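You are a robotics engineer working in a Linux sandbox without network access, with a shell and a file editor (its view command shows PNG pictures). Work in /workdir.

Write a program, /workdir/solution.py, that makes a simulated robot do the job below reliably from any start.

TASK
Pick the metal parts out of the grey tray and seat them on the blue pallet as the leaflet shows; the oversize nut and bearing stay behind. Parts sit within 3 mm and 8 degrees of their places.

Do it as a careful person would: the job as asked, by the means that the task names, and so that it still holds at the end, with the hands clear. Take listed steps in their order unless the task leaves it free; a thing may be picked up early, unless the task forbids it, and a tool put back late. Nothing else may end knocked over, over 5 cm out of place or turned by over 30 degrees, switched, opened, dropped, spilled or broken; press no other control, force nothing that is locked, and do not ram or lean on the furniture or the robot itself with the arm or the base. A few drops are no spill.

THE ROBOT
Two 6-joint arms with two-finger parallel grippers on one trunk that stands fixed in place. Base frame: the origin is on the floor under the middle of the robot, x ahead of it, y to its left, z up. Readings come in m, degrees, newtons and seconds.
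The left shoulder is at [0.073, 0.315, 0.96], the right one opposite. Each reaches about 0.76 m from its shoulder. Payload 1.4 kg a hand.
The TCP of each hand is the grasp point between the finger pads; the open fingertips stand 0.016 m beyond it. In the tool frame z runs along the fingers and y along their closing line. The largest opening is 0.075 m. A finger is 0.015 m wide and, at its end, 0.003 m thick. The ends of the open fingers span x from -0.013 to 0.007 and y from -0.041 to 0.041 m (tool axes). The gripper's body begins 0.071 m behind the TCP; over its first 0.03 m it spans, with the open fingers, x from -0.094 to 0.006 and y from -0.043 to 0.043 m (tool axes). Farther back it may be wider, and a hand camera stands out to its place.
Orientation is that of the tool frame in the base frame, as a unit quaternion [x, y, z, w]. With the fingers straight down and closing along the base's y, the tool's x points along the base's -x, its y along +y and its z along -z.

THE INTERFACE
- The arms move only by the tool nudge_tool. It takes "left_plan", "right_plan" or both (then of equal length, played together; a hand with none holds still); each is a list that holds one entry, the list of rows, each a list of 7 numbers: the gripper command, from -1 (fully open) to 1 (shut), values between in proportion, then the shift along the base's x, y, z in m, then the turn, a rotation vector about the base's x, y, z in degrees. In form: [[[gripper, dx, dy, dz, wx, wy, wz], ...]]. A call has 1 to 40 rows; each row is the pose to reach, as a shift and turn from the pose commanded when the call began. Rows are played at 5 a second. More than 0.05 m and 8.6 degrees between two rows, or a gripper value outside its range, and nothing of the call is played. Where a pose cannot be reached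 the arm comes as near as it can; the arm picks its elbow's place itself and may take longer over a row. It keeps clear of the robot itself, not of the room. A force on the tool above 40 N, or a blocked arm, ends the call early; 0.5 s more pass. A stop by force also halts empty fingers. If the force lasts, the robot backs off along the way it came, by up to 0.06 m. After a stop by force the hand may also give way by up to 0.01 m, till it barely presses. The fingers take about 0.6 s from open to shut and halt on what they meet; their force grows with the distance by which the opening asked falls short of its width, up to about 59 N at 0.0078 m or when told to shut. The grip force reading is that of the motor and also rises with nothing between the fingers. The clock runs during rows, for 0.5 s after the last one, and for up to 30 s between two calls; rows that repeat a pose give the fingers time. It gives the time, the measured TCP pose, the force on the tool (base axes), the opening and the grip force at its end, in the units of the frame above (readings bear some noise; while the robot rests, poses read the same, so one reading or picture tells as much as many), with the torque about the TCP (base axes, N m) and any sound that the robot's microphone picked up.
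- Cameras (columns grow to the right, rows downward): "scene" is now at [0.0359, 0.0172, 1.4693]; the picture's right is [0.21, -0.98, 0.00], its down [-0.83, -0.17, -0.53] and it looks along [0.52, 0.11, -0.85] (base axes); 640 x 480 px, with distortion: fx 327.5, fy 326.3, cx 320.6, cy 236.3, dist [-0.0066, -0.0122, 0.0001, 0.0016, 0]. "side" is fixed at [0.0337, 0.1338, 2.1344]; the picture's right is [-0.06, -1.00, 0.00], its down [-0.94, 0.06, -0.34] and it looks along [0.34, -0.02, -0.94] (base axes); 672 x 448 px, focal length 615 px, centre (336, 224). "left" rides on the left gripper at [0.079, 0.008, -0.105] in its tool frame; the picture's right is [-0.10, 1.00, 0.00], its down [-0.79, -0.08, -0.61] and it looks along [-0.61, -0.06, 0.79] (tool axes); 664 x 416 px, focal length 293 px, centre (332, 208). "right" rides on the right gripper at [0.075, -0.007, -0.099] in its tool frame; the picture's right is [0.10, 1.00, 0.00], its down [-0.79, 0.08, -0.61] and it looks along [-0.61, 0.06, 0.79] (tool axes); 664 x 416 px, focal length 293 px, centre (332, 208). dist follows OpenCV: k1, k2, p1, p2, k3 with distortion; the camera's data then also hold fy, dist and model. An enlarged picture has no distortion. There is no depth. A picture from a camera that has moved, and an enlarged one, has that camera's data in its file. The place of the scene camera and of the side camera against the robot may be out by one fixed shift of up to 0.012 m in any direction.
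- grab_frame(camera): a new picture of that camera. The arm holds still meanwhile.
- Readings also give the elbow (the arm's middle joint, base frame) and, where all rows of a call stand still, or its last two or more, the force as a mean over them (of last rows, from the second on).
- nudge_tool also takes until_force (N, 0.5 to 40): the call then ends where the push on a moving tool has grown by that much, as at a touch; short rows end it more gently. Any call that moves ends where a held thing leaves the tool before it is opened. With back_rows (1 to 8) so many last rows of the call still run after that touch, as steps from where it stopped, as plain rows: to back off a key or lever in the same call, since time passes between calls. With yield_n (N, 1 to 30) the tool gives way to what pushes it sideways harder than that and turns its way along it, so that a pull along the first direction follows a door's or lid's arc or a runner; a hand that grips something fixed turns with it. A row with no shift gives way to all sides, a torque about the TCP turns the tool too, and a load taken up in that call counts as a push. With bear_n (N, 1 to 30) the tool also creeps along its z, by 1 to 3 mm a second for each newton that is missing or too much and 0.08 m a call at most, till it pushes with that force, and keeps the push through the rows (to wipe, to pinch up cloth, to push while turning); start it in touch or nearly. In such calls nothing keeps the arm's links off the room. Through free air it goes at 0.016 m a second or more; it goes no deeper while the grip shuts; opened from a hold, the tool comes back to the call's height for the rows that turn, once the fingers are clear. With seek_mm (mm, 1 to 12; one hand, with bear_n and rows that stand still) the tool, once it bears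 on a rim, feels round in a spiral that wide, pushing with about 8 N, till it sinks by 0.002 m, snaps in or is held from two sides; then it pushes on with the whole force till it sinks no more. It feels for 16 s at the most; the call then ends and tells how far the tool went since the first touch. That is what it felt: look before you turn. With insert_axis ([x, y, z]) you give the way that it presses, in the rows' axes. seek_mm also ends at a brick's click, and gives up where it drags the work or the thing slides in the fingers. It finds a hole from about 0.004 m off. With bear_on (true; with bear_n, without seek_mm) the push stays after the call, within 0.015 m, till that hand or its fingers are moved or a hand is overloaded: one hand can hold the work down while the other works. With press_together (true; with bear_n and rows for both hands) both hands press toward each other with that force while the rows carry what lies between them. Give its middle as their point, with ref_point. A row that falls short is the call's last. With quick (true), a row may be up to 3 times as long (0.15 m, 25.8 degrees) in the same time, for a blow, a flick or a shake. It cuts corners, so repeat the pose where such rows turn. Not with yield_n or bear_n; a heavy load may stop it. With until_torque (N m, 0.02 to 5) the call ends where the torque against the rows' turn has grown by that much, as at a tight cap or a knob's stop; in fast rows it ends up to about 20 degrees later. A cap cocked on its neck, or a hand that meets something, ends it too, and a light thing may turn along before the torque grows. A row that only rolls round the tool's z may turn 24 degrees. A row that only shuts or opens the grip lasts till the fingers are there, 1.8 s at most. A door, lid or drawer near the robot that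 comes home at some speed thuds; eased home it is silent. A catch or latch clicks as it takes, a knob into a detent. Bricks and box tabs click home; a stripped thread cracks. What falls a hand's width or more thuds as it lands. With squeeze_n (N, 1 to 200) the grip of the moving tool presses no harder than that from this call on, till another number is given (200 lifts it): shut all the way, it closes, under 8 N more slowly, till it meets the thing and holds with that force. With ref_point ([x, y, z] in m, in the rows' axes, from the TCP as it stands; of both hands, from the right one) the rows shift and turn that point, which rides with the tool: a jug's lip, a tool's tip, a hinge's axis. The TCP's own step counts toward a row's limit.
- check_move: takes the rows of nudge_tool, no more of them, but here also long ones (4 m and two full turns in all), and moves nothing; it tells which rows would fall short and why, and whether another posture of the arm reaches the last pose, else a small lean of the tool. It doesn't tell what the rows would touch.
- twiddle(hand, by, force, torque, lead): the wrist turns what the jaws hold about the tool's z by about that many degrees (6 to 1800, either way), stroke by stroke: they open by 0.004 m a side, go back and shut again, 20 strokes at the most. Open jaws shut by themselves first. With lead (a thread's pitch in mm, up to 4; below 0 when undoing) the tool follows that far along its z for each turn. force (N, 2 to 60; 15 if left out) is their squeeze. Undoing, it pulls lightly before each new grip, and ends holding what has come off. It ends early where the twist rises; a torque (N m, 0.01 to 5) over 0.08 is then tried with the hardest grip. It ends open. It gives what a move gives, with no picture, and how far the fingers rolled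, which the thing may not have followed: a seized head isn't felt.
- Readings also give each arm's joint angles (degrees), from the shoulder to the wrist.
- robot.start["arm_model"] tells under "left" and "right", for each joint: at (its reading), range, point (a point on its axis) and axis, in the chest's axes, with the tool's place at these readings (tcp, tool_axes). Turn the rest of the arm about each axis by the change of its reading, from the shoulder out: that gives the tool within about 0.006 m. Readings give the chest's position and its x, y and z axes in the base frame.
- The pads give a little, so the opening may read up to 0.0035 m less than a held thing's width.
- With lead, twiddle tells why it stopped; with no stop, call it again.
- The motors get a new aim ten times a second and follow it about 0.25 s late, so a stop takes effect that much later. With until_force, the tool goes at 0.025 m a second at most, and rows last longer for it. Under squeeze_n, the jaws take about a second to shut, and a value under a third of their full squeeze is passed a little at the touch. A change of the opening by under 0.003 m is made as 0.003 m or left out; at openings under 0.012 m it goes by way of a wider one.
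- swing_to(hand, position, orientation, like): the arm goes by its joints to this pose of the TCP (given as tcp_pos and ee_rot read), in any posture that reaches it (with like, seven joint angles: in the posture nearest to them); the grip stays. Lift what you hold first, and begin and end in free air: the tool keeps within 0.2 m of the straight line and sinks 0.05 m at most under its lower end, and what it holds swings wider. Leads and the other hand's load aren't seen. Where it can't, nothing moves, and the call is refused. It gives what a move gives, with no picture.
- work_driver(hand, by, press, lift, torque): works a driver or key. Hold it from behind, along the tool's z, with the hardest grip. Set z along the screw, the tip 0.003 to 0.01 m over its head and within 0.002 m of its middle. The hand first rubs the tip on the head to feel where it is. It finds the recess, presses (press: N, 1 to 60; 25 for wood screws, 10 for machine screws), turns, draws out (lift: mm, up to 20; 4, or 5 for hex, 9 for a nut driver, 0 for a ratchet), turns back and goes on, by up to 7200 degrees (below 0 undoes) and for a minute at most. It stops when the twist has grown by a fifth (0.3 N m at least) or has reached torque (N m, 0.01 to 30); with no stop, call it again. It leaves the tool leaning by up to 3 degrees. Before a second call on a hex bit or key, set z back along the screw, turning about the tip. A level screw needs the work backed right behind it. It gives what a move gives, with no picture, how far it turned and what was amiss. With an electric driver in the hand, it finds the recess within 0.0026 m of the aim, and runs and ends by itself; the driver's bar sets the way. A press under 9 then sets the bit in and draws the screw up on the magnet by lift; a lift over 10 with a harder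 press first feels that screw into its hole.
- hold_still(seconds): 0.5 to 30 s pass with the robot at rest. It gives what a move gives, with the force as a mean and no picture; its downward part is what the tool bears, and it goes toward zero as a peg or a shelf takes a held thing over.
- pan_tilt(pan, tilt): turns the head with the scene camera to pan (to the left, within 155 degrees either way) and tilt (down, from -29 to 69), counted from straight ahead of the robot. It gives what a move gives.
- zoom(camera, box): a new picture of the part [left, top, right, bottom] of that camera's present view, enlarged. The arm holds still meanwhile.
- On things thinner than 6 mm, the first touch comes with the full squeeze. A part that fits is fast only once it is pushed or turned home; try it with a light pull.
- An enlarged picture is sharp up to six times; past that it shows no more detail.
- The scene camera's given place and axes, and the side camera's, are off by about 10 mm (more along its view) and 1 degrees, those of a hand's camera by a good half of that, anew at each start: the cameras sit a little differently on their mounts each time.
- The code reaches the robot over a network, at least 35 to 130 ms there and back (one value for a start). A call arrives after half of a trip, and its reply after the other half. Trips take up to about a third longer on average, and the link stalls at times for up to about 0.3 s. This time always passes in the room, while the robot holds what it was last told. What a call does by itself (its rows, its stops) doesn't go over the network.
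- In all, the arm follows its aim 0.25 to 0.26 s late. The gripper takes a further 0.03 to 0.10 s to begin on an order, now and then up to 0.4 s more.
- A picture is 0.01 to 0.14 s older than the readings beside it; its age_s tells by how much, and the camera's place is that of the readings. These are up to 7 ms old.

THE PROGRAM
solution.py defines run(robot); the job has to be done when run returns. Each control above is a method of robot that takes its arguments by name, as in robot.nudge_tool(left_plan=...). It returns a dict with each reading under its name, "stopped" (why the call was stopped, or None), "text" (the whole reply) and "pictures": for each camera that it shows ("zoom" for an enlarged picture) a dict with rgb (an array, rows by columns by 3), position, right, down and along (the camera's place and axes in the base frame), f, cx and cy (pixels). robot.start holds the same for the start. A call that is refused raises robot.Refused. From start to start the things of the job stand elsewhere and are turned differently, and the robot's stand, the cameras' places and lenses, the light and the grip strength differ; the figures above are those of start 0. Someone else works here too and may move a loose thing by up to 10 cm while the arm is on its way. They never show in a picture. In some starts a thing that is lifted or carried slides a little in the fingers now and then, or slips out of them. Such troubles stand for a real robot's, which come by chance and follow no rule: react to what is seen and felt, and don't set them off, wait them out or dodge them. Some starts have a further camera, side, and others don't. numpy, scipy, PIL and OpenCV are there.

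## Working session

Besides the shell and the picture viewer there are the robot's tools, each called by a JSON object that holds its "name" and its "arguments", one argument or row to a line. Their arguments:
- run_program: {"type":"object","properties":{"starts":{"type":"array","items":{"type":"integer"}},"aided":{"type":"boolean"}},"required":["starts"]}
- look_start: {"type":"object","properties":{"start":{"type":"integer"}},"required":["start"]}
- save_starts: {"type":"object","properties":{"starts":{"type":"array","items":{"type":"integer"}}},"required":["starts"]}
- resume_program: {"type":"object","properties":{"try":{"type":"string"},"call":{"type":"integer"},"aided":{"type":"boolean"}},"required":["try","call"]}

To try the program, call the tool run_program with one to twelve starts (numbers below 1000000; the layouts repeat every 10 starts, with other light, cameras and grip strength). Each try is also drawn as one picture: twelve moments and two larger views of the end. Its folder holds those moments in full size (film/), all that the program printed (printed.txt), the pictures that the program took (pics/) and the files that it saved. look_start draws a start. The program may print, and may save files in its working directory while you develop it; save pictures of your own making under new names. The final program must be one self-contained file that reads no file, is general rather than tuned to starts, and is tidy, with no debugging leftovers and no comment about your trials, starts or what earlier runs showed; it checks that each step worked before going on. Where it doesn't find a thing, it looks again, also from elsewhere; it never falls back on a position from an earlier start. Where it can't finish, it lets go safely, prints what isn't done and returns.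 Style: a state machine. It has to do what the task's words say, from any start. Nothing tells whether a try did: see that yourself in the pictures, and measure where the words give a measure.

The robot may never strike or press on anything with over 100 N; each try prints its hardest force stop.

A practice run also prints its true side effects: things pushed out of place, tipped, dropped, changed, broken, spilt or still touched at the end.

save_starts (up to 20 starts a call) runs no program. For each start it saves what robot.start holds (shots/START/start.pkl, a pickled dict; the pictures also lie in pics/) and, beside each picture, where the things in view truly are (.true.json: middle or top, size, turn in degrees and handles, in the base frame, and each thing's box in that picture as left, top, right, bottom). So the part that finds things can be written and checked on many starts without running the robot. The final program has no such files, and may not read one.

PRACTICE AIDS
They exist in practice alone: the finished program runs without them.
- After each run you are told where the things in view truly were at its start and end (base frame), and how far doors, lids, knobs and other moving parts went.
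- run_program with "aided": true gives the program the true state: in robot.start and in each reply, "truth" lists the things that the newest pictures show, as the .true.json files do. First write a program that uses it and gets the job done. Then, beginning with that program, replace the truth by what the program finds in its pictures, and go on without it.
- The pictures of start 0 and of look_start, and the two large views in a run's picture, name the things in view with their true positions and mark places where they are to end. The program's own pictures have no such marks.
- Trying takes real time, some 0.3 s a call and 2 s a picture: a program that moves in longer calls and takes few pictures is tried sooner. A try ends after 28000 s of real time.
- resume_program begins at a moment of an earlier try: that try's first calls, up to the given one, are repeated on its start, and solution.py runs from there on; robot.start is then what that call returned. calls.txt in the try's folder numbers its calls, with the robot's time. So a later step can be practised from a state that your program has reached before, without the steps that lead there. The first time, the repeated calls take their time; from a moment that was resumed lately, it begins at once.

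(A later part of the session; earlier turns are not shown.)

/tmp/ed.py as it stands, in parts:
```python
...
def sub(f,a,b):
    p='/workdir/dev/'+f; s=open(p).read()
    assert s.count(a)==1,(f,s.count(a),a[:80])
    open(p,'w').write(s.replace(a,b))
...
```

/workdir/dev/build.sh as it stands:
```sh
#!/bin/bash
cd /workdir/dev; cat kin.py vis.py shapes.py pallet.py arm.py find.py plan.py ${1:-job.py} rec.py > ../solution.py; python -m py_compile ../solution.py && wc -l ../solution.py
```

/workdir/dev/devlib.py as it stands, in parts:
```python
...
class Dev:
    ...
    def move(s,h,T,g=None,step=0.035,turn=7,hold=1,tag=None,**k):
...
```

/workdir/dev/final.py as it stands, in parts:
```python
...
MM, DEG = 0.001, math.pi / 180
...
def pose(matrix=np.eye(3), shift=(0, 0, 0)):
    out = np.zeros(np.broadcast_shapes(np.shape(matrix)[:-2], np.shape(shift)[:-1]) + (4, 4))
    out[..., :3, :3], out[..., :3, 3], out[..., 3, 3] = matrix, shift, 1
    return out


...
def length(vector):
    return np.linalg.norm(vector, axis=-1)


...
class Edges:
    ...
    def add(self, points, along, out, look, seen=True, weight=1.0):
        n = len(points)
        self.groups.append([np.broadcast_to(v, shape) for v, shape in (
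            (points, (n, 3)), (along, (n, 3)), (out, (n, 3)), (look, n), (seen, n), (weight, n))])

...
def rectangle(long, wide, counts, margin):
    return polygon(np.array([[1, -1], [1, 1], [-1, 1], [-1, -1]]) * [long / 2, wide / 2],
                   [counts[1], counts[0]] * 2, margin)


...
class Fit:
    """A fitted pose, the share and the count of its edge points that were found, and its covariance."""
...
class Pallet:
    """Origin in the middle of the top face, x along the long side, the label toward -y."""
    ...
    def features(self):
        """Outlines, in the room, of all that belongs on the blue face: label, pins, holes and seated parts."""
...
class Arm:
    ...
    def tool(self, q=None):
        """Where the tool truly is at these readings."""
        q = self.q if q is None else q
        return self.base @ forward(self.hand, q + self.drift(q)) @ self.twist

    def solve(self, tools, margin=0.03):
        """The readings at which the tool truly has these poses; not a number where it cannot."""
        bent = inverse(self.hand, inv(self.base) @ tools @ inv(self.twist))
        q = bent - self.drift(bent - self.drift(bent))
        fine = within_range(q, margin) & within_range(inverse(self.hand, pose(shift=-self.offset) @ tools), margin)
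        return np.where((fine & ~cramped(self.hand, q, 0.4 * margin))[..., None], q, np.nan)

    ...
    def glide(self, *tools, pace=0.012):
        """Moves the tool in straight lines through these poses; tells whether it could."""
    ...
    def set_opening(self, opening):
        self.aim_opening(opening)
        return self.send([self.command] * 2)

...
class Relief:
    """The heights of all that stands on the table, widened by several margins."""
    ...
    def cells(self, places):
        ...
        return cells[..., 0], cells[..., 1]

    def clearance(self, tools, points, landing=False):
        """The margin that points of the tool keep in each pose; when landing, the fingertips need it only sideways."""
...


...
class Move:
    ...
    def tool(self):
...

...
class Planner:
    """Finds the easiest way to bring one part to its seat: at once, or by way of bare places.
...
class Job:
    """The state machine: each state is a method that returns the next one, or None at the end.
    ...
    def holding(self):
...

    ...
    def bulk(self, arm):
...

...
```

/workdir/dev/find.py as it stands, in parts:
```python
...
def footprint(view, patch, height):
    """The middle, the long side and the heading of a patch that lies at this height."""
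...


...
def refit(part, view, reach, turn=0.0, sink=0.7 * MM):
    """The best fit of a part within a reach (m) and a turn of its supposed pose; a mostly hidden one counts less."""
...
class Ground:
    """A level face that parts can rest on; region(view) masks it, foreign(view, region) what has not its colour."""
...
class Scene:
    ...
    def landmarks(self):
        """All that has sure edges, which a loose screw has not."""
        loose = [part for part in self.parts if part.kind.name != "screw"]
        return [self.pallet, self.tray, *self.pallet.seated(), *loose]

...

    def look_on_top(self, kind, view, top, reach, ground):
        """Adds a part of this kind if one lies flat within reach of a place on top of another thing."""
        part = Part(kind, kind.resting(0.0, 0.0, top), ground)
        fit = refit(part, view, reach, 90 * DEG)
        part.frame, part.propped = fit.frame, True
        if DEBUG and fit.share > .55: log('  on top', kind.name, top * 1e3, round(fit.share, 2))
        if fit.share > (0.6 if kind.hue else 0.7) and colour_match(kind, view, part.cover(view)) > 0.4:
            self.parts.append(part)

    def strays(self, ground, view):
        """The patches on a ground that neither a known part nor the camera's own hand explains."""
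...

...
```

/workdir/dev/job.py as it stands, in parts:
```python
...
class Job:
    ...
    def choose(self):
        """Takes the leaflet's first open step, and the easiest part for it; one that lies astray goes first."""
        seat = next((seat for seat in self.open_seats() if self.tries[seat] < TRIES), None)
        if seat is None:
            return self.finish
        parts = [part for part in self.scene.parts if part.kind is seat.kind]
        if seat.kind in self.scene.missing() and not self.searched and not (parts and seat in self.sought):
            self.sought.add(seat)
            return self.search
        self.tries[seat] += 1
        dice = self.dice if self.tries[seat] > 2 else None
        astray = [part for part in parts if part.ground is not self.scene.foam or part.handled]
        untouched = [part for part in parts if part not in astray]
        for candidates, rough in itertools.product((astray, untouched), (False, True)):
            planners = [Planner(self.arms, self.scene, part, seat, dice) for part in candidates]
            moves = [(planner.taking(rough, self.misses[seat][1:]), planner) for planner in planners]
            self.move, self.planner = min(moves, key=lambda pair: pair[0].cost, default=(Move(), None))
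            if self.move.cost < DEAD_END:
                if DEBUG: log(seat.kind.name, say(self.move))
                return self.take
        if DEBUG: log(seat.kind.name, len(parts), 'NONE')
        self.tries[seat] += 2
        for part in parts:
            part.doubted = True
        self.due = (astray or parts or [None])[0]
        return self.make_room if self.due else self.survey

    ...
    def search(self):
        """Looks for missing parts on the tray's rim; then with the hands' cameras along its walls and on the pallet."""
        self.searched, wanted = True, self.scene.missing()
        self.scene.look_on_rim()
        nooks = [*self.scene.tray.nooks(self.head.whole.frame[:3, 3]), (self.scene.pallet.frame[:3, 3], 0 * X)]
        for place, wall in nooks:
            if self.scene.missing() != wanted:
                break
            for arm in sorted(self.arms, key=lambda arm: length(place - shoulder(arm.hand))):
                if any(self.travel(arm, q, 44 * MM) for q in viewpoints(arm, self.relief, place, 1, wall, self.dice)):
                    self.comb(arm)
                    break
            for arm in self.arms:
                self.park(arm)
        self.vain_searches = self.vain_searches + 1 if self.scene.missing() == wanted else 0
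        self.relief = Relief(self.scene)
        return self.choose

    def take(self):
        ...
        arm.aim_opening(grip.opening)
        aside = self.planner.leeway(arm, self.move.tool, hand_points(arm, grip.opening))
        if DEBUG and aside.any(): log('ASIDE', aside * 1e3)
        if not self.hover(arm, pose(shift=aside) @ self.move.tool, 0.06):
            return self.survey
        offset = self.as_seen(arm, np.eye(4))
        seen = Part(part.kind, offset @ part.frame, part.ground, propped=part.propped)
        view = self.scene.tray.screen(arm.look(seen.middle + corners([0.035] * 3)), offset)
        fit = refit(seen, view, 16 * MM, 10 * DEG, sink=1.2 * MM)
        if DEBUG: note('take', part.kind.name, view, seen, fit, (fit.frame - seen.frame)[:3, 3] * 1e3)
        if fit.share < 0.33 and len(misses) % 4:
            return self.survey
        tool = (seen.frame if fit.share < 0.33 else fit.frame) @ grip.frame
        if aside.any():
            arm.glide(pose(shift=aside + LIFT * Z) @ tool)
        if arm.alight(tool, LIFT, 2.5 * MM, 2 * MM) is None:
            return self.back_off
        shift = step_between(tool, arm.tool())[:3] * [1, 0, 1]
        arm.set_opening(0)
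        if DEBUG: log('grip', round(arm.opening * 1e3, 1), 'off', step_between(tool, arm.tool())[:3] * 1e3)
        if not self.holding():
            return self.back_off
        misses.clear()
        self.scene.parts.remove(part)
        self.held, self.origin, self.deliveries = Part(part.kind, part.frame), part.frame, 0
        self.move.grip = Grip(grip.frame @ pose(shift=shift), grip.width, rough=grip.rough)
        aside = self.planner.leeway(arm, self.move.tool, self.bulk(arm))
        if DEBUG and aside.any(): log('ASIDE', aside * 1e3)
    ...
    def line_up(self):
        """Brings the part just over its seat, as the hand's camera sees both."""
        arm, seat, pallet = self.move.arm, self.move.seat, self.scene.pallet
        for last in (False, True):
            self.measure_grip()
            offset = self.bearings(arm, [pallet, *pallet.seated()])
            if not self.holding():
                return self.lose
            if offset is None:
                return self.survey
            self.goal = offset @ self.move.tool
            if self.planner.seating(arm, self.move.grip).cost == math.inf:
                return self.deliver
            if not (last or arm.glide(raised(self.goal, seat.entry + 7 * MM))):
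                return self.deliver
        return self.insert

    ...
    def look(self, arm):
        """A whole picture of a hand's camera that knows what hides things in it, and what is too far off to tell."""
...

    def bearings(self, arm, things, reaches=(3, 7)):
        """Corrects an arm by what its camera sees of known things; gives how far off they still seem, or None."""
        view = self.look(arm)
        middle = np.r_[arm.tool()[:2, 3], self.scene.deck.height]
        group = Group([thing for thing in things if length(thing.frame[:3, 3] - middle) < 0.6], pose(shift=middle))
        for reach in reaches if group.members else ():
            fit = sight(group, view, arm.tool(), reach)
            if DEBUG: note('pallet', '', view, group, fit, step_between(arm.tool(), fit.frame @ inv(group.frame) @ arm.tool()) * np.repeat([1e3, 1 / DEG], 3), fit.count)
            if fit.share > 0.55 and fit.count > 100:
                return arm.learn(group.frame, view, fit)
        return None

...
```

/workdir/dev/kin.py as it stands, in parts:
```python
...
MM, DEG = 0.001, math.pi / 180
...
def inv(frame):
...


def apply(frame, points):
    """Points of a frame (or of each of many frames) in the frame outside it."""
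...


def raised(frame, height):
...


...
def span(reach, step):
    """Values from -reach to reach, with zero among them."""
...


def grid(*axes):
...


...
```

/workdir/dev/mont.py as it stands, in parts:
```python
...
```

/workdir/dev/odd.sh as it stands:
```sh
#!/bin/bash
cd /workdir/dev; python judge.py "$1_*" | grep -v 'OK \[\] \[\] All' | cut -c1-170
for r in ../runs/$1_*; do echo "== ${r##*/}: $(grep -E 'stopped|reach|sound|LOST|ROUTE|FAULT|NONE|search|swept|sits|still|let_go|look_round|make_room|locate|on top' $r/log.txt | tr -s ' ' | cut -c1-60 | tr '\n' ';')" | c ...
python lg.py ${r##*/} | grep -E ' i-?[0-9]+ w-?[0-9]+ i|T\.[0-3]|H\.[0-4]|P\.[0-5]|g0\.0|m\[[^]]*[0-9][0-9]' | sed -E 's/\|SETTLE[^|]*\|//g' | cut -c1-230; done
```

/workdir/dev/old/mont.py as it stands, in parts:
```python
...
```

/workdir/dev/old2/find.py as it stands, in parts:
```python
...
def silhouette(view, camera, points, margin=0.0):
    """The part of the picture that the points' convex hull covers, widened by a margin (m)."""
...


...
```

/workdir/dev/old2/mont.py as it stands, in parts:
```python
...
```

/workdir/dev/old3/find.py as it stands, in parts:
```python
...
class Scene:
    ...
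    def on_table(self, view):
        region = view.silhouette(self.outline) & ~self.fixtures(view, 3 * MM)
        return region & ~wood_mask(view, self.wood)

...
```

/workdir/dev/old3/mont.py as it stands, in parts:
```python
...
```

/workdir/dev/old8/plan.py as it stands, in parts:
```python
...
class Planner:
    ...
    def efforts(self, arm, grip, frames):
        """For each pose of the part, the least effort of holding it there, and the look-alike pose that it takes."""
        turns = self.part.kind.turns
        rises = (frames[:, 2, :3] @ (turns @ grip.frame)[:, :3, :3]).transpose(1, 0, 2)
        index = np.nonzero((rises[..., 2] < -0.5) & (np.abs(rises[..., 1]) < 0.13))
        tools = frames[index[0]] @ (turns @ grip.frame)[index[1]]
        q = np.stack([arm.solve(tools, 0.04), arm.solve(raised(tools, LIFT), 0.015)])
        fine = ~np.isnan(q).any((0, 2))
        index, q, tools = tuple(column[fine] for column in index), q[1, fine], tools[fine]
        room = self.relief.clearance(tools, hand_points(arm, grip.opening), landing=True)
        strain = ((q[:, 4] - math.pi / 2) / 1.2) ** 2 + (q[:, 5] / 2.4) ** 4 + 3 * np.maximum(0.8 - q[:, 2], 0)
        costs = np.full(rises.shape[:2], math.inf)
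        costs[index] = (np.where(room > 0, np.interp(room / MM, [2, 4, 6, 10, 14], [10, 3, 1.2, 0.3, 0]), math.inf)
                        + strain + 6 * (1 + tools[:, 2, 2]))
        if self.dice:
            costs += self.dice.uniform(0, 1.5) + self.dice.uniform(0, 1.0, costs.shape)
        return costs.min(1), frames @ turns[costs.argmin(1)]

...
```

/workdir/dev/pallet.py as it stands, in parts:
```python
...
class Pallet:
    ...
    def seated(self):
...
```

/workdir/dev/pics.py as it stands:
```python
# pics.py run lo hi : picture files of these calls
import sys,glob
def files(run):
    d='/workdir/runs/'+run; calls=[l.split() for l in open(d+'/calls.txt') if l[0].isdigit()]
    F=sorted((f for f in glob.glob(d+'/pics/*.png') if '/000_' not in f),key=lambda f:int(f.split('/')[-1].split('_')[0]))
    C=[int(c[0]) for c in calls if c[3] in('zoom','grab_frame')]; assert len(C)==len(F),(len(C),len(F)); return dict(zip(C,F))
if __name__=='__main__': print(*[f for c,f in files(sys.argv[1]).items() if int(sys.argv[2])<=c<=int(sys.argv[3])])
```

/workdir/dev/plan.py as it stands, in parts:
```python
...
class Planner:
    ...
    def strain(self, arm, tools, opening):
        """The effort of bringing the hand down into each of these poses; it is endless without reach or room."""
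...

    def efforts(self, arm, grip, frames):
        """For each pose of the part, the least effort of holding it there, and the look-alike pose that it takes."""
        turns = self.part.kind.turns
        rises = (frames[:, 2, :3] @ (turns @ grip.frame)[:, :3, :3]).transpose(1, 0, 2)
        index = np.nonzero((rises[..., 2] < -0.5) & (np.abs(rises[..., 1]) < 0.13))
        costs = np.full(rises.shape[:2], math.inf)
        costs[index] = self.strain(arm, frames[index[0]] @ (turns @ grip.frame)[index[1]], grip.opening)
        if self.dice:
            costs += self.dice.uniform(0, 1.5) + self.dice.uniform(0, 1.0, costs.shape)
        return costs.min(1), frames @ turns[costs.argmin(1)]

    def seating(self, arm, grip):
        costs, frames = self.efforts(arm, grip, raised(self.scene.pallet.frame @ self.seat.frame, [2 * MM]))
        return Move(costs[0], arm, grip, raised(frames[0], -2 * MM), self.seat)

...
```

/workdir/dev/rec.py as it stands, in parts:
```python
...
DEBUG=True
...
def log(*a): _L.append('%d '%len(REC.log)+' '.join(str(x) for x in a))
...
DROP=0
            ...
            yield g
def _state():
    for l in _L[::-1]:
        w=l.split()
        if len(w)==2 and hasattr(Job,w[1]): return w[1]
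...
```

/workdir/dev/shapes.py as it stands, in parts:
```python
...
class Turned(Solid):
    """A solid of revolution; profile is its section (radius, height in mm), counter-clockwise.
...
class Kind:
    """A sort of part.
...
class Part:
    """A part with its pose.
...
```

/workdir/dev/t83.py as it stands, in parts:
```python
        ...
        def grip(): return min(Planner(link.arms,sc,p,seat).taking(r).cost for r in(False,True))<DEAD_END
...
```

```bash
cd /workdir/dev; export OMP_NUM_THREADS=1; mkdir -p old12; cp kin.py vis.py shapes.py pallet.py arm.py find.py plan.py job.py old12/; cat ed.py; PYTHONPATH=. python - <<'E'
from ed import *
sub('plan.py','''    def efforts(self, arm, grip, frames):
        """For each pose of the part, the least effort of holding it there, and the look-alike pose that it takes."""
''','''    def blindness(self, arm, tools):
        """A cost for each pose from above which the hand's camera would see little of the pallet."""
        marks = apply(self.scene.pallet.frame, grid(span(0.12, 0.02), span(0.08, 0.02), [0]))
        inside = apply(inv(raised(tools, 0.055) @ arm.mount), marks)
        seen = (np.abs(inside[..., :2]) < inside[..., 2:] * arm.lens.centre / arm.lens.focal).all(-1)
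        return np.interp(seen.mean(-1), [0.1, 0.3], [1.5, 0])

    def efforts(self, arm, grip, frames, extra=lambda arm, tools: 0):
        """For each pose of the part, the least effort of holding it there, and the look-alike pose that it takes."""
''')
sub('plan.py','''        costs[index] = self.strain(arm, frames[index[0]] @ (turns @ grip.frame)[index[1]], grip.opening)
''','''        tools = frames[index[0]] @ (turns @ grip.frame)[index[1]]
        costs[index] = self.strain(arm, tools, grip.opening) + extra(arm, tools)
''')
sub('plan.py','''        costs, frames = self.efforts(arm, grip, raised(self.scene.pallet.frame @ self.seat.frame, [2 * MM]))
''','''        seated = self.scene.pallet.frame @ self.seat.frame
        costs, frames = self.efforts(arm, grip, raised(seated, [2 * MM]), self.blindness)
''')
sub('job.py','''    def bearings(self, arm, things, reaches=(3, 7)):
        """Corrects an arm by what its camera sees of known things; gives how far off they still seem, or None."""
''','''    def bearings(self, arm, things, reaches=(3, 7), least=100):
        """Corrects an arm by what its camera sees of known things; gives how far off they still seem, or None.

        It takes at least that many points on their edges; where few are in sight, nearly all have to be found.
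        """
''')
sub('job.py','''            if fit.share > 0.55 and fit.count > 100:
''','''            if fit.count > least and fit.share > (0.55 if fit.count > 100 else 0.85):
''')
sub('job.py','''            offset = self.bearings(arm, [pallet, *pallet.seated()])
''','''            offset = self.bearings(arm, [pallet, *pallet.seated()], least=35 if last else 10)
''')
E
sed -n 1,200p kin.py | grep -n -A8 "^def apply\|^def raised\|^def inv"; cat shapes.py
```

```text
import sys
def sub(f,a,b):
    p='/workdir/dev/'+f; s=open(p).read()
    assert s.count(a)==1,(f,s.count(a),a[:80])
    open(p,'w').write(s.replace(a,b))
def between(f,a,z,b):
    """replace from the start of a up to (not including) z; z=None: to the end"""
    p='/workdir/dev/'+f; s=open(p).read()
    assert s.count(a)==1,(f,s.count(a),a[:80])
    i=s.index(a); j=len(s) if z is None else s.index(z,i+1)
    open(p,'w').write(s[:i]+b+s[j:])
46:def inv(frame):
47-    back = np.swapaxes(frame[..., :3, :3], -1, -2)
48-    return pose(back, -(back @ frame[..., :3, 3:])[..., 0])
49-
50-
51:def apply(frame, points):
52-    """Points of a frame (or of each of many frames) in the frame outside it."""
53-    shift = frame[:3, 3] if frame.ndim == 2 else frame[..., None, :3, 3]
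54-    return np.asarray(points, float) @ np.swapaxes(frame[..., :3, :3], -1, -2) + shift
55-
56-
57:def raised(frame, height):
58-    return pose(shift=np.multiply.outer(height, Z)) @ frame
59-
60-
61-def turned(frame, matrix):
62-    """The frame turned about its own origin, by a rotation given in the outer axes."""
63-    return pose(matrix @ frame[..., :3, :3], frame[..., :3, 3])
64-
65-
--
138:def inverse(hand, tools):
139-    """Joint angles (elbow up) for tool poses; not a number beyond the arm's length."""
140-    s, axes = SIDE[hand], tools[..., :3, :3]
141-    x, y, z = np.moveaxis(tools[..., :3, 3] + axes @ [-CRANK, 0, -HAND] - shoulder(hand), -1, 0)
142-    yaw = np.arctan2(y, x)
143-    cos, sin = np.cos(yaw)[..., None], np.sin(yaw)[..., None]
144-    outward, across = cos * axes[..., 0, :] + sin * axes[..., 1, :], cos * axes[..., 1, :] - sin * axes[..., 0, :]
145-    roll = -np.arcsin(np.clip(across[..., 2], -1, 1))
146-    pitch = np.arctan2(-outward[..., 2], -axes[..., 2, 2])

# ---------------------------------------------------------------- the parts' shapes

MARCH = np.cumsum(np.linspace(0.3, 3.2, 34)) * MM  # the steps along a line of sight


class Solid:
    """A part in its own frame: z is up when it is seated, the origin is the middle of its foot."""

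    def unhidden(self, edges, eye):
        """These edges, without the points that the part itself hides from eye."""
        index = np.flatnonzero(edges.seen)
        points = edges.points[index]
        ray = points[:, None] + unit(eye - points)[:, None] * MARCH[:, None]
        edges.seen = edges.seen.copy()
        edges.seen[index] = ~self.contains(ray).any(1)
        return edges


class Turned(Solid):
    """A solid of revolution; profile is its section (radius, height in mm), counter-clockwise.

    marks: circles of colour on it (radius, height, look). plain: the corners of the profile that show no edge.
    """

    def __init__(self, profile, marks=(), plain=(), count=40):
        self.profile = np.array(profile, float) * MM
        self.marks, self.plain, self.count = marks, plain, count
        self.radius, self.height = self.profile.max(0)
        rings = [circle(radius, 16)[0] + height * Z for radius, height in self.profile]
        self.hull, self.pieces = np.vstack(rings), [np.vstack(pair) for pair in zip(rings, rings[1:])]
        section = np.zeros((int(self.height * 1e4) + 3, int(self.radius * 1e4) + 3), np.uint8)
        cv2.fillPoly(section, [np.round(self.profile * 1e4).astype(np.int32) + [0, 1]], 1)
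        self.section = cv2.erode(section, np.ones((3, 3), np.uint8)).astype(bool)

    def contains(self, points):
        rows = np.clip(points[..., 2] * 1e4 + 1.5, 0, self.section.shape[0] - 1).astype(int)
        columns = np.minimum(np.hypot(points[..., 0], points[..., 1]) * 1e4 + 0.5, self.section.shape[1] - 1)
        return self.section[rows, columns.astype(int)]

    def edges(self, eye):
        edges = Edges()
        runs = np.roll(self.profile, -1, 0) - self.profile
        _, out = circle(1, self.count)
        along = np.cross(Z, out)
        for i, (radius, height) in enumerate(self.profile):
            if radius > 0 and i not in self.plain:
                points = radius * out + height * Z
                faces = [facing(points, run[1] * out - run[0] * Z, eye) for run in (runs[i - 1], runs[i])]
                widths = [face * np.linalg.norm(run) for face, run in zip(faces, (runs[i - 1], runs[i]))]
                outline = faces[0] * faces[1] < 0
                edges.add(points, along, out, ANY, (outline & (np.maximum(*faces) > 0.08))
                          | (np.minimum(*widths) > 0.35 * MM), np.where(outline, 1.0, 0.6))
            if abs(runs[i][0]) < 1e-7 and runs[i][1] > 4 * MM:
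                points, side = flanks(eye, radius, height + MM, height + runs[i][1] - MM, int(runs[i][1] / MM / 1.5))
                edges.add(points, Z, side, ANY, math.hypot(eye[0], eye[1]) > 2 * radius)
        for radius, height, look in self.marks:
            edges.add((radius * out + height * Z) * MM, along, out, look, True, 1.5)
        return self.unhidden(edges.done(), eye)

    def gleam(self, eye, up):
        """For one that lies on its side: the points that mirror the room above, and points just outside its outline."""
        inner, outer = [], []
        _, out = circle(1, 36)
        for (radius, low), (other, high) in zip(self.profile, self.profile[1:]):
            if radius == other and high > low + 0.5 * MM:
                toward = unit(eye - (low + high) / 2 * Z)
                shows = out[(out @ toward > 0.3) & (2 * (out @ toward) * (out @ up) - toward @ up > 0.25)]
                heights = np.linspace(low, high, int((high - low) / MM / 2) + 2)[:, None, None] * Z
                inner.append((radius * shows + heights).reshape(-1, 3))
                outer.append(flanks(eye, radius + 1.5 * MM, low, high, len(heights))[0])
        return np.vstack(inner), np.vstack(outer)


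class Key(Solid):
    """A bar with round ends; sizes are its length, width, height and chamfer in mm."""

    def __init__(self, *sizes):
        self.length, self.width, self.height, self.chamfer = np.array(sizes) * MM
        self.radius = self.length / 2
        self.hull = np.vstack([stadium(self.length, self.width, 6)[0] + z * Z for z in (0, self.height)])
        self.pieces = [self.hull]

    def contains(self, points):
        beyond = np.maximum(np.abs(points[..., 0]) - (self.length - self.width) / 2, 0)
        depth = self.width / 2 - np.hypot(beyond, points[..., 1])
        level = self.height / 2 - np.abs(points[..., 2] - self.height / 2)
        return (np.minimum(depth, level) > 1e-4) & (depth + level > self.chamfer + 1e-4)

    def edges(self, eye):
        edges = Edges()
        rim, out = stadium(self.length, self.width, 18)
        along, c = np.cross(Z, out), self.chamfer
        for up, level in ((Z, self.height * Z), (-Z, 0 * Z)):
            flat, wall = facing(rim + level, up, eye), facing(rim + level, out, eye)
            edges.add(rim + level - c * out, along, out, ANY, flat > 0.08)
            edges.add(rim + level - c * up, along, out, ANY, (wall > 0.08) & (flat < 0.08))
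        for end in (-1, 1):
            middle = end * X * (self.length - self.width) / 2
            points, side = flanks(eye - middle, self.width / 2, 2 * MM, self.height - 2 * MM, 6)
            edges.add(points + middle, Z, side, ANY, side[:, 0] * end > 0)
        return self.unhidden(edges.done(), eye)


class Nut(Solid):
    """A hexagon nut, sized in mm; face, mouth and bore are radii, and slope is that of its corners' chamfer."""

    def __init__(self, flats, height, face, slope, mouth, bore):
        self.flats, self.height, self.face, self.mouth, self.bore = np.array([flats, height, face, mouth, bore]) * MM
        self.slope = slope
        self.radius = self.flats / math.sqrt(3)
        self.normals = circle(1, 6)[1]
        self.hull = np.vstack([hexagon(self.flats, 2, 0)[0] + z * Z for z in (0, self.height)])
        self.pieces = [self.hull]

    def contains(self, points):
        radius = np.hypot(points[..., 0], points[..., 1])
        level = self.height / 2 - np.abs(points[..., 2] - self.height / 2) - 1e-4
        cut = np.maximum(np.maximum((radius - self.face) * self.slope, self.mouth - radius), 0)
        return ((points @ self.normals.T).max(-1) < self.flats / 2 - 1e-4) & (radius > self.bore) & (level > cut)

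    def edges(self, eye):
        edges = Edges()
        rim, out = hexagon(self.flats, 9, 0.8 * MM)
        drop = np.maximum(np.linalg.norm(rim, axis=1, keepdims=True) - self.face, 0) * self.slope
        mouth, radial = circle(self.mouth, 32)
        for up, level in ((Z, self.height * Z), (-Z, 0 * Z)):
            edges.add(rim + level - drop * up, np.cross(Z, out), out, ANY)
            edges.add(mouth + level, np.cross(Z, radial), radial, ANY, (eye - level) @ up > 0, 0.6)
        for turn in np.arange(6) * math.pi / 3:
            side = rot(turn * Z) @ X
            points = side * self.radius + np.linspace(2.5 * MM, self.height - 2.5 * MM, 6)[:, None] * Z
            walls = [facing(points, rot(k * math.pi / 6 * Z) @ side, eye) for k in (-1, 1)]
            edges.add(points, Z, side, ANY, np.maximum(*walls) > 0.1, np.where(walls[0] * walls[1] < 0, 1.0, 0.4))
        return self.unhidden(edges.done(), eye)


def ring(bore, radius, height, inner, outer):
    """The section of a ring with these chamfers."""
    return [(bore + inner, 0), (radius - outer, 0), (radius, outer), (radius, height - outer), (radius - outer, height),
            (bore + inner, height), (bore, height - inner), (bore, inner)]


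class Kind:
    """A sort of part.

    count: how many of it the kit has.
    rests: the tips about its x (degrees) at which it lies still, the usual one first.
    sides: how many turns about its axis look alike (0 for a round part).
    hue: its green over its red, None for steel.
    holds: for each way to take it, the closing line's turn from its y (degrees), the width between the pads and the
    fingertips' height over its foot (mm).
    """

    def __init__(self, name, count, shape, rests, sides=0, hue=None, holds=()):
        self.name, self.count, self.shape, self.rests = name, count, shape, np.radians(rests)
        self.sides, self.hue, self.holds = sides, hue, holds
        self.leans = np.radians([abs(rest - 20) for rest in rests if rest in (0, 180) and holds and name != "screw"])
        self.middle = shape.height / 2 * Z
        self.turns = pose(about(Z, np.linspace(0, 2 * math.pi, sides or 24, endpoint=False)))

    def can_bear(self, other):
        """Whether it is so wide and flat that a part of that kind may stay lying on it."""
        return other.leans.size and self.shape.radius > other.shape.radius + 3 * MM and self.shape.height < 20 * MM

    def resting(self, tip, yaws, places):
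        """Its poses when it touches the ground at this tip, its middle over these points of the ground."""
        axes = about(X, tip)
        height = ((self.middle - self.shape.hull) @ axes[2]).max()
        return pose(about(Z, yaws) @ axes, places + height * Z) @ pose(shift=-self.middle)


KINDS = {kind.name: kind for kind in (
    Kind("screw", 2,
         Turned([(0, 0), (5, 0), (6, 1), (6, 45), (9, 45), (9, 56), (8, 57), (5.4, 57), (5.4, 51), (0, 51)],
                plain=(3, 8)),
         rests=[86.2, 180], holds=[(0, 18, 44)]),
    Kind("bush", 2,
         Turned([(8.3, 0), (14.7, 0), (15, 0.3), (15, 2.8), (14.7, 3.1), (11, 3.1), (11, 24.8), (10.8, 25), (8.2, 25),
                 (8, 24.8), (8, 0.3)]),
         rests=[0, 100.3, 180], hue=0.57, holds=[(0, 22, 9)]),
    Kind("collar", 2, Turned(ring(10, 16, 14, 0.8, 0.75)), rests=[0, 90], hue=0.88, holds=[(0, 32, 4)]),
    Kind("pulley", 1,
         Turned([(5, 0), (19, 0), (19, 1), (17, 1), (17, 14), (19, 14), (19, 15), (11.2, 15), (11.2, 25.5), (10.7, 26),
                 (5.65, 26), (5, 25.35)], plain=(3, 4)),
         rests=[0, 90, 127, 180], holds=[(0, 22, 17)]),
    Kind("bearing", 1, Turned(ring(10, 23.5, 14, 0.85, 1), marks=[(13.95, 14, BLUE_IN), (19.95, 14, BLUE_OUT)]),
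         rests=[0, 90], hue=0.36, holds=[(0, 47, 6.5)]),
    Kind("nut", 2, Nut(24, 13, 10.7, 0.5, 7.9, 7), rests=[0, 90], sides=6, holds=[(0, 24, 6)]),
    Kind("key", 2, Key(56, 20, 12, 0.6), rests=[0, 90], sides=2, holds=[(0, 20, 5), (90, 56, 5)]),
    Kind("oversize nut", 1, Nut(32, 18, 14.8, 0.53, 10.9, 9.6), rests=[0], sides=6),
    Kind("oversize bearing", 1, Turned(ring(15, 27.5, 13, 1, 1), marks=[(19, 13, BRIGHT_IN), (24, 13, DARK_IN)]),
         rests=[0]))}


class Part:
    """A part with its pose.

    ground: what it lies loose on. sunk: how deep it stands in a pocket. propped: it leans or lies on something else.
    """

    def __init__(self, kind, frame, ground=None, sunk=0.0, propped=False):
        self.kind, self.frame, self.ground, self.sunk, self.propped = kind, frame, ground, sunk, propped
        self.handled = self.doubted = False

    @property
    def middle(self):
        return apply(self.frame, self.kind.middle)

    @property
    def up(self):
        return self.frame[2, :3]

    def stands_flat(self):
        foot = apply(self.frame, self.kind.shape.hull)[:, 2].min()
        return abs(self.up[2]) > math.cos(3 * DEG) and abs(foot - self.ground.height) < 2 * MM

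    def shift_to(self, frame):
        """How far its outline would move at the most."""
        return length(apply(frame, self.kind.shape.hull) - apply(self.frame, self.kind.shape.hull)).max()

    def edges(self, eye):
        """Its edges; its walls mirror the ground, so their outlines count for little."""
        edges = self.kind.shape.edges(eye)
        if self.sunk:
            edges.seen = edges.seen & (edges.points[:, 2] > self.sunk)
        if self.ground or self.sunk:
            heights = edges.points @ self.up
            faint = (heights < heights.min() + 1.6 * MM) | (np.abs(edges.along @ self.up) > 0.9)
            edges.weight = edges.weight * np.where(faint, 0.3, 1.0)
        return edges

    def cover(self, view, margin=0.0):
        return np.any([view.silhouette(apply(self.frame, piece), margin) for piece in self.kind.shape.pieces], 0)
```

```bash
cd /workdir/dev; PYTHONPATH=. python - <<'E'
from ed import *
sub('job.py','''fit.share > (0.55 if fit.count > 100 else 0.85):''','''fit.share > np.interp(fit.count, [40, 100], [0.85, 0.55]):''')
E
grep -n "pallet\|search\|choose" ../runs/053_start164/log.txt | sed -n 22,50p | cut -c1-90; python pics.py 053_start164 105 138; python pics.py 053_start164 215 225; python pics.py 053_start164 250 258;
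```

```text
39:94   pallet  0.82 [-1.2  1.5  4.2  0.6  0.  -0.4] 323.6
53:110 choose
54:110 search
55:113   pallet  0.90 [-0.  -1.9  0.6 -0.1 -0.1  0.1] 1466.17
57:120   pallet  0.87 [-1.5 -1.1  0.1  0.1  0.1 -0. ] 732.79
58:125   pallet  0.90 [-1.3 -0.1 -0.1 -0.2 -0.2  0.2] 506.75
59:130   pallet  0.87 [-1.3  0.4  0.5  0.1  0.3  0.1] 1325.34
60:135   pallet  0.90 [ 0.1  2.1 -0.7  0.1  0.1 -0.3] 643.21
62:139 choose
65:141   pallet  0.87 [-1.8  0.3  0.4 -0.2  0.2 -0.1] 1328.65
72:150   pallet  0.98 [-3.  -0.2 -1.3  0.  -0.1 -0. ] 64.1
73:150   pallet  0.98 [-3.  -0.1 -1.4  0.1 -0.1 -0.1] 64.12
79:163 choose
82:165   pallet  0.88 [-1.  -0.1 -0.2 -0.1 -0.2 -0.1] 228.14
90:175   pallet  0.80 [-1.8  2.7  1.8  0.  -0.   0.3] 310.98
92:178   pallet  0.79 [-0.1  1.2  2.9  0.2  0.1  0.2] 268.82
103:193 choose
104:193 search
105:195   pallet  0.90 [-0.7 -0.9  0.   0.   0.3  0.2] 1703.01
106:200   pallet  0.89 [-0.6 -0.1 -0.1 -0.   0.  -0.1] 664.81
107:205   pallet  0.87 [-0.8  1.   0.8 -0.3 -0.   0.1] 677.33
108:210   pallet  0.85 [-1.4 -0.3  0.6 -0.   0.1  0.1] 1100.87
113:219   pallet  0.86 [-0.2  0.4 -0.2  0.1 -0.  -0.2] 662.81
116:224 choose
120:227 choose
121:227 search
122:229   pallet  0.87 [-0.9 -0.4 -0.3  0.   0.2  0.1] 1476.42
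123:234   pallet  0.86 [-0.3  0.2 -0.7  0.1  0.1 -0. ] 576.36
124:239   pallet  0.89 [-0.7  0.8 -0.2 -0.3 -0.1  0.2] 608.88
/workdir/runs/053_start164/pics/133_scene.png /workdir/runs/053_start164/pics/134_zoom.png /workdir/runs/053_start164/pics/135_zoom.png /workdir/runs/053_start164/pics/138_left.png /workdir/runs/053_start164/pics/139_left.png /workdir/runs/053_start164/pics/140_zoom.png /workdir/runs/053_start164/pics/146_left.png /workdir/runs/053_start164/pics/147_left.png /workdir/runs/053_start164/pics/152_left.png /workdir/runs/053_start164/pics/153_left.png /workdir/runs/053_start164/pics/157_left.png /workdir/runs/053_start164/pics/158_left.png /workdir/runs/053_start164/pics/163_right.png /workdir/runs/053_start164/pics/164_right.png /workdir/runs/053_start164/pics/165_zoom.png
/workdir/runs/053_start164/pics/250_zoom.png /workdir/runs/053_start164/pics/254_right.png /workdir/runs/053_start164/pics/255_right.png /workdir/runs/053_start164/pics/256_zoom.png /workdir/runs/053_start164/pics/257_zoom.png /workdir/runs/053_start164/pics/260_scene.png
/workdir/runs/053_start164/pics/290_right.png /workdir/runs/053_start164/pics/291_right.png /workdir/runs/053_start164/pics/292_zoom.png /workdir/runs/053_start164/pics/293_zoom.png
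```

```bash
cd /workdir/runs/053_start164/pics; python /workdir/dev/mont.py /tmp/m.png 3 0.7 134_zoom.png 164_right.png 165_zoom.png 255_right.png 256_zoom.png 291_right.png
```

```text
(no output)
```

View /tmp/m.png

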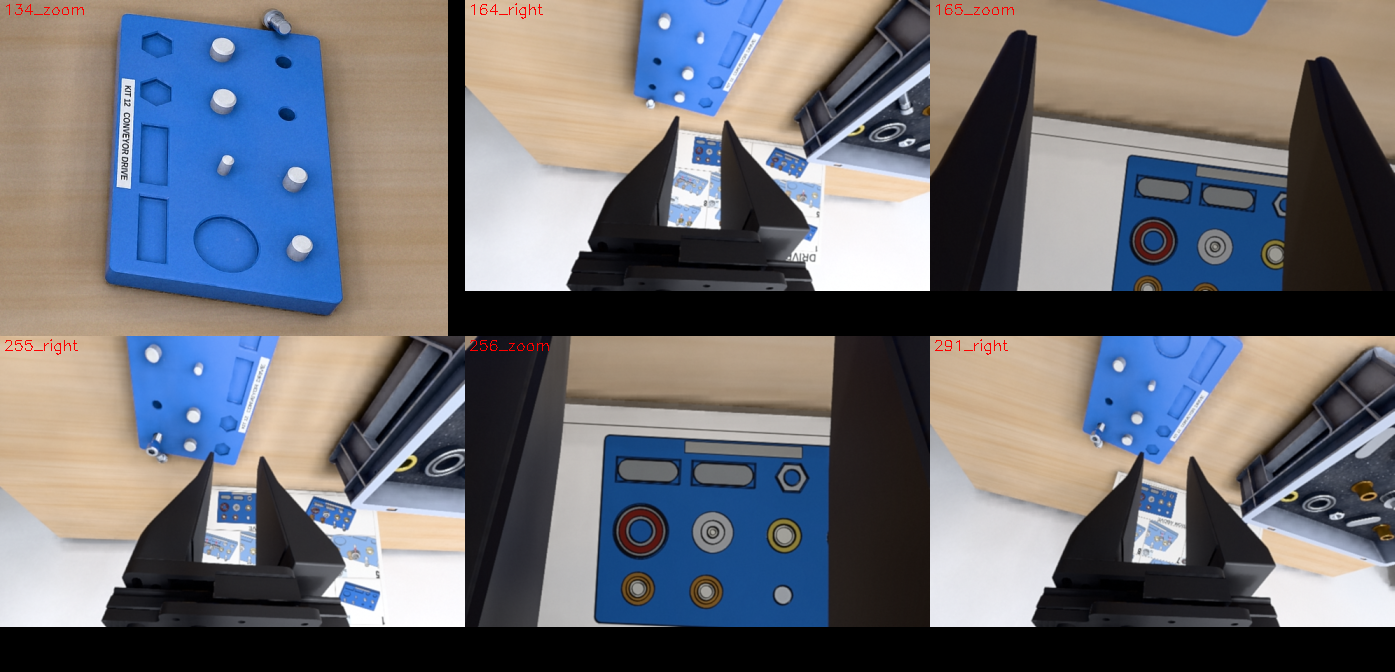

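```bash
cd /workdir/dev; export OMP_NUM_THREADS=1; PYTHONPATH=. python - <<'E'
from ed import *
sub('shapes.py','''         rests=[0]))}
''','''         rests=[0]))}
UNKNOWN = Kind("unknown", 0, Turned([(0, 0), (31, 0), (31, 18), (0, 18)]), rests=[0], sides=2)  # room for any part
''')
sub('find.py','''        loose = [part for part in self.parts if part.kind.name != "screw"]
''','''        loose = [part for part in self.parts if part.kind.name not in ("screw", "unknown")]
''')
sub('find.py','''    def look_on_top(self, kind, view, top, reach, ground):
''','''    def look_by_pallet(self):
        """Adds, as an unknown part, what lies or leans against a side of the pallet."""
        frame, box = self.pallet.frame, self.pallet.box
        verge = apply(frame, box + np.sign(box) * [0.035, 0.035, 0])
        hulls = [apply(frame, box), apply(self.tray.frame, self.tray.box), *self.pallet.features()]
        view = self.head.look(verge)
        region = view.silhouette(verge) & ~np.any([view.silhouette(hull, 2.5 * MM) for hull in hulls], 0)
        ground = Ground("verge", lambda _: region & view.silhouette(self.outline, -0.0), self.not_table)
        ground.height = self.table.height
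        for patch in self.strays(ground, view):
            middle, sides, _ = footprint(view, patch, self.table.height + 12 * MM)
            place = apply(inv(frame), middle) * [1, 1, 0]
            axis = np.argmax((np.abs(place) - box.max(0))[:2])
            if DEBUG: log('  by pallet', place * 1e3, np.array(sides) * 1e3)
            place[axis] = math.copysign(max(box[:, axis].max() + 11 * MM, abs(place[axis]) - 8 * MM), place[axis])
            if sides[0] > 5 * MM and sides[1] < 0.08:
                self.parts.append(Part(UNKNOWN, frame @ pose(shift=place - Pallet.HEIGHT * Z), self.table))
                self.parts[-1].doubted = True
                return

    def look_on_top(self, kind, view, top, reach, ground):
''')
sub('find.py','''view.silhouette(self.outline, -0.0)''','''view.silhouette(self.outline)''')
sub('job.py','''        parts = [part for part in self.scene.parts if part.kind is seat.kind]
''','''        parts = [part for part in self.scene.parts if part.kind in (seat.kind, UNKNOWN)]
''')
sub('job.py','''        self.relief = Relief(self.scene)
        return self.choose
''','''        if self.vain_searches:
            self.scene.look_by_pallet()
        self.relief = Relief(self.scene)
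        return self.choose
''')
sub('job.py','''        fit = refit(seen, view, 16 * MM, 10 * DEG, sink=1.2 * MM)
''','''        fit = Fit(seen.frame, 1.0) if part.kind is UNKNOWN else refit(seen, view, 16 * MM, 10 * DEG, sink=1.2 * MM)
''')
sub('job.py','''        if DEBUG: log('grip', round''','''        if part.kind is UNKNOWN:
            grip.width = max(arm.opening, 12 * MM)
        if DEBUG: log('grip', round''')
E
sed -n 100,112p ../runs/053_start164/calls.txt; sed -n 44,54p ../runs/053_start164/log.txt; sed -i 's/^FILLED=.*/FILLED={1:0,2:0}/' rec.py; ./build.sh
```

```text
100 233.6 s nudge_tool
101 235.7 s nudge_tool
102 237.9 s nudge_tool
103 239.5 s nudge_tool
104 241.1 s nudge_tool
105 243.3 s nudge_tool
106 247.5 s nudge_tool
107 248.3 s swing_to
108 248.4 s grab_frame
109 248.5 s zoom
110 248.7 s zoom
111 255.8 s nudge_tool
112 257.5 s nudge_tool
98 R3.3 a-50 t-50 j6=91 w18 seat
99 DROP screw row 28 of 34 [ 591.  -342.8  887.8]
101 deliver
101 lose
101 LOST screw 0.0 [ 599.  -345.9  864.5]
102 back_off
105 survey
110   sits screw 0.12 1.65 0.42 2.06 10.51
110   sits screw 0.02 0.76 1.0 4.53 8.01
110 choose
110 search
2439 ../solution.py
```

{"name": "resume_program", "arguments": {
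  "try": "053_start164",
  "call": 107,
  "aided": true
}}

```text
start 164: the program ran to its end; ended at 1640 s after 746 calls; force stops 0; side effects: none; picture: runs/056_start164/film.png
truly, at the start (base frame, m): kit pallet middle [0.517, -0.282, 0.761], turned 170.0 degrees; cap screw middle [0.533, 0.283, 0.812], turned 4.0 degrees; cap screw middle [0.513, 0.058, 0.812], turned -18.0 degrees; bronze bush middle [0.609, 0.29, 0.817], turned -94.0 degrees; bronze bush middle [0.523, 0.132, 0.817], turned -94.0 degrees; shaft collar middle [0.588, 0.031, 0.811], turned 106.0 degrees; shaft collar middle [0.456, 0.173, 0.811], turned -19.0 degrees; toothed pulley middle [0.522, 0.204, 0.817], turned -94.0 degrees; ball bearing middle [0.455, 0.239, 0.811], turned -94.0 degrees; steel nut middle [0.603, 0.16, 0.811], turned -80.0 degrees; steel nut middle [0.453, 0.303, 0.811], turned -53.0 degrees; parallel key middle [0.598, 0.221, 0.81], turned -32.0 degrees; parallel key middle [0.443, 0.049, 0.81], turned 10.0 degrees; oversize nut middle [0.438, 0.116, 0.813], turned -74.0 degrees; oversize bearing middle [0.585, 0.097, 0.811], turned -94.0 degrees; grey picking tray middle [0.518, 0.168, 0.799], turned -4.0 degrees
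truly, at the end (base frame, m): kit pallet middle [0.517, -0.282, 0.761], turned 170.0 degrees; cap screw middle [0.603, -0.351, 0.775], turned 149.0 degrees; cap screw middle [0.548, -0.341, 0.775], turned 53.0 degrees; bronze bush middle [0.417, -0.32, 0.777], turned -133.0 degrees; bronze bush middle [0.478, -0.329, 0.777], turned -144.0 degrees; shaft collar middle [0.557, -0.289, 0.772], turned -130.0 degrees; shaft collar middle [0.612, -0.298, 0.772], turned 149.0 degrees; toothed pulley middle [0.492, -0.277, 0.778], turned -155.0 degrees; ball bearing middle [0.426, -0.269, 0.767], turned 178.0 degrees; steel nut middle [0.572, -0.236, 0.766], turned -130.0 degrees; steel nut middle [0.624, -0.245, 0.766], turned 110.0 degrees; parallel key middle [0.44, -0.214, 0.767], turned -9.0 degrees; parallel key middle [0.508, -0.225, 0.767], turned -10.0 degrees
All twelve parts are seated.
real 1111 cpu 216
```

```bash
cd /workdir/dev; python lg.py 056_start164 | cut -c1-520 | head -12; ls ../runs/056_start164/*unknown*
```

```text
== 056_start164
|sits screw 0.10 1.38 0.42 2.45 11.44| |sits screw 0.01 0.02 1.0 6.81 7.19| |calibrate| P.90[-14 4 -5 -3 -1 -5] P.90[-8 -1 -1 0 -1 -0] P.90 P.91 P.87 P.91 P.96 P.91 P.86[-3 -13 4 -0 4 -2] P.90[-1 1 7 -0 0 0] P.92 P.88 P.93 P.91 P.88 P.88 |sits screw 0.11 1.12 0.42 2.78 12.1| |sits screw 0.01 0.12 1.0 6.58 8.15| |search| P.89 |swept table None 0.0 [767. 110.8 751.1]| P.86 P.90 P.85 P.87 |by pallet [-157.2 54.4 -0. ] [19.9 23.8]| 
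98 screw R29.1 a33 t33 j1 @0.65,-0.35,0.74 ROUGH0 P.88 P.88 T.00 . g17.0 > R7.0 a33 t33 j-0 @0.58,-0.13,0.74 ROUGH0 P.89 P.89 d-2 
120 screw R8.1 a102 t15 j2 @0.52,-0.14,0.75 P.52[-7 -0 9 2 0 0] P.87 T.74 . g16.7 > R7.2 a102 t15 j66 @0.41,-0.39,0.75 P.00 P.00 d-2 
141 screw R7.4 a54 t-31 j47 @0.40,-0.39,0.75 P.00 P.13[-37 -22 29 1 -1 -1] T.75 ... g16.7 > R4.6 a54 t54 j-37 seat H.68 P.83 H.69 P.78 .. i0 
169 screw L7.7 a-90 t-3 j-89 @0.49,0.05,0.81 P.84 T.54 ... g16.5 > L7.5 a-90 t-3 j45 @0.39,-0.08,0.75 P.97 P.97 d-1 
194 screw R4.4 a-54 t31 j45 @0.38,-0.08,0.75 P.80 T.75 . g16.5 > R3.4 a-54 t-55 j89 seat H.82 P.79 H.78 P.81 .... i-1 
222 bush L3.5 a0 t0 j-75 @0.52,0.14,0.81 P.80 T.85 . g20.5 > L3.4 a0 t0 j-107 @0.41,-0.08,0.74 P.98 P.43[-15 6 20 -3 -0 -2] d-1 
246 bush R0.0 a0 t0 j41 @0.41,-0.08,0.74 P.79 T.71 . g20.5 > R0.0 a0 t0 j3 seat H.66 P.81 H.74 P.83 .. m[-3 2 -5] .. i-1 
275 bush L3.9 a21 t21 j-1 @0.60,0.30,0.81 P.85 T.85 . g20.8 > L3.4 a21 t21 j23 @0.43,-0.10,0.74 P.88 d0 
297 bush R0.0 a0 t0 j14 @0.43,-0.11,0.74 P.87 T.66 . g20.8 > R0.0 a0 t0 j4 seat H.64 P.72 H.79 P.85 . i0 
321 collar L5.2 a-11 t-11 j21 @0.45,0.18,0.81 P.87 T.80 . g30.2 > L5.0 a-11 t-11 j-102 @0.41,-0.10,0.74 P.96 d-2 
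../runs/056_start164/n0101_take_unknown.jpg
```

```bash
cd /workdir/dev; PYTHONPATH=. python - <<'E'
from ed import *
sub('rec.py','''def _state():
''','''EDGE=0.33
NO_BLIND=True
if NO_BLIND: Planner.blindness=lambda s,arm,tools:0
if EDGE:
    _line_up=Job.line_up; _done=set()
    def line_up(s):
        arm,seat=s.move.arm,s.move.seat
        if seat not in _done and REC.dice.uniform()<EDGE*(1.5 if seat.kind.name in('screw','key','bearing') else .6):
            pts,out=rectangle(Pallet.LENGTH,Pallet.WIDTH,(26,17),10*MM); P=apply(s.scene.pallet.frame,pts+out*REC.dice.uniform(0,9*MM))
            here=apply(arm.tool()@inv(s.move.grip.frame),seat.kind.middle); O=out@s.scene.pallet.frame[:3,:3].T
            ok=(length((P-here)[:,:2])<.11)&(s.relief.inland[s.relief.cells(P+O*.03)]>.07)
            if ok.any():
                p=P[REC.dice.choice(np.flatnonzero(ok))]; tool=pose(shift=(p-here)*[1,1,0])@arm.tool()
                tools=raised(tool,-np.arange(0,.045,.002)); free=(s.relief.clearance(tools,s.bulk(arm))>.005)&~np.isnan(arm.solve(tools,0.)[:,0])
                n=np.argmin(np.r_[free,False])
                if n>0 and arm.glide(tool,tools[n-1]):
                    log('DROP',seat.kind.name,'edge',apply(inv(s.scene.pallet.frame),p)*1e3); arm.set_opening(s.move.grip.width+.008); arm.set_opening(0); _done.add(seat)
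                    if not s.holding(): return s.lose
                    arm.glide(tool); return s.deliver
        _done.add(seat)
        return _line_up(s)
    Job.line_up=line_up
def _state():
''')
sub('odd.sh',"|on top'","|on top|by pallet|DROP'")
E
./build.sh
```

```text
2461 ../solution.py
```

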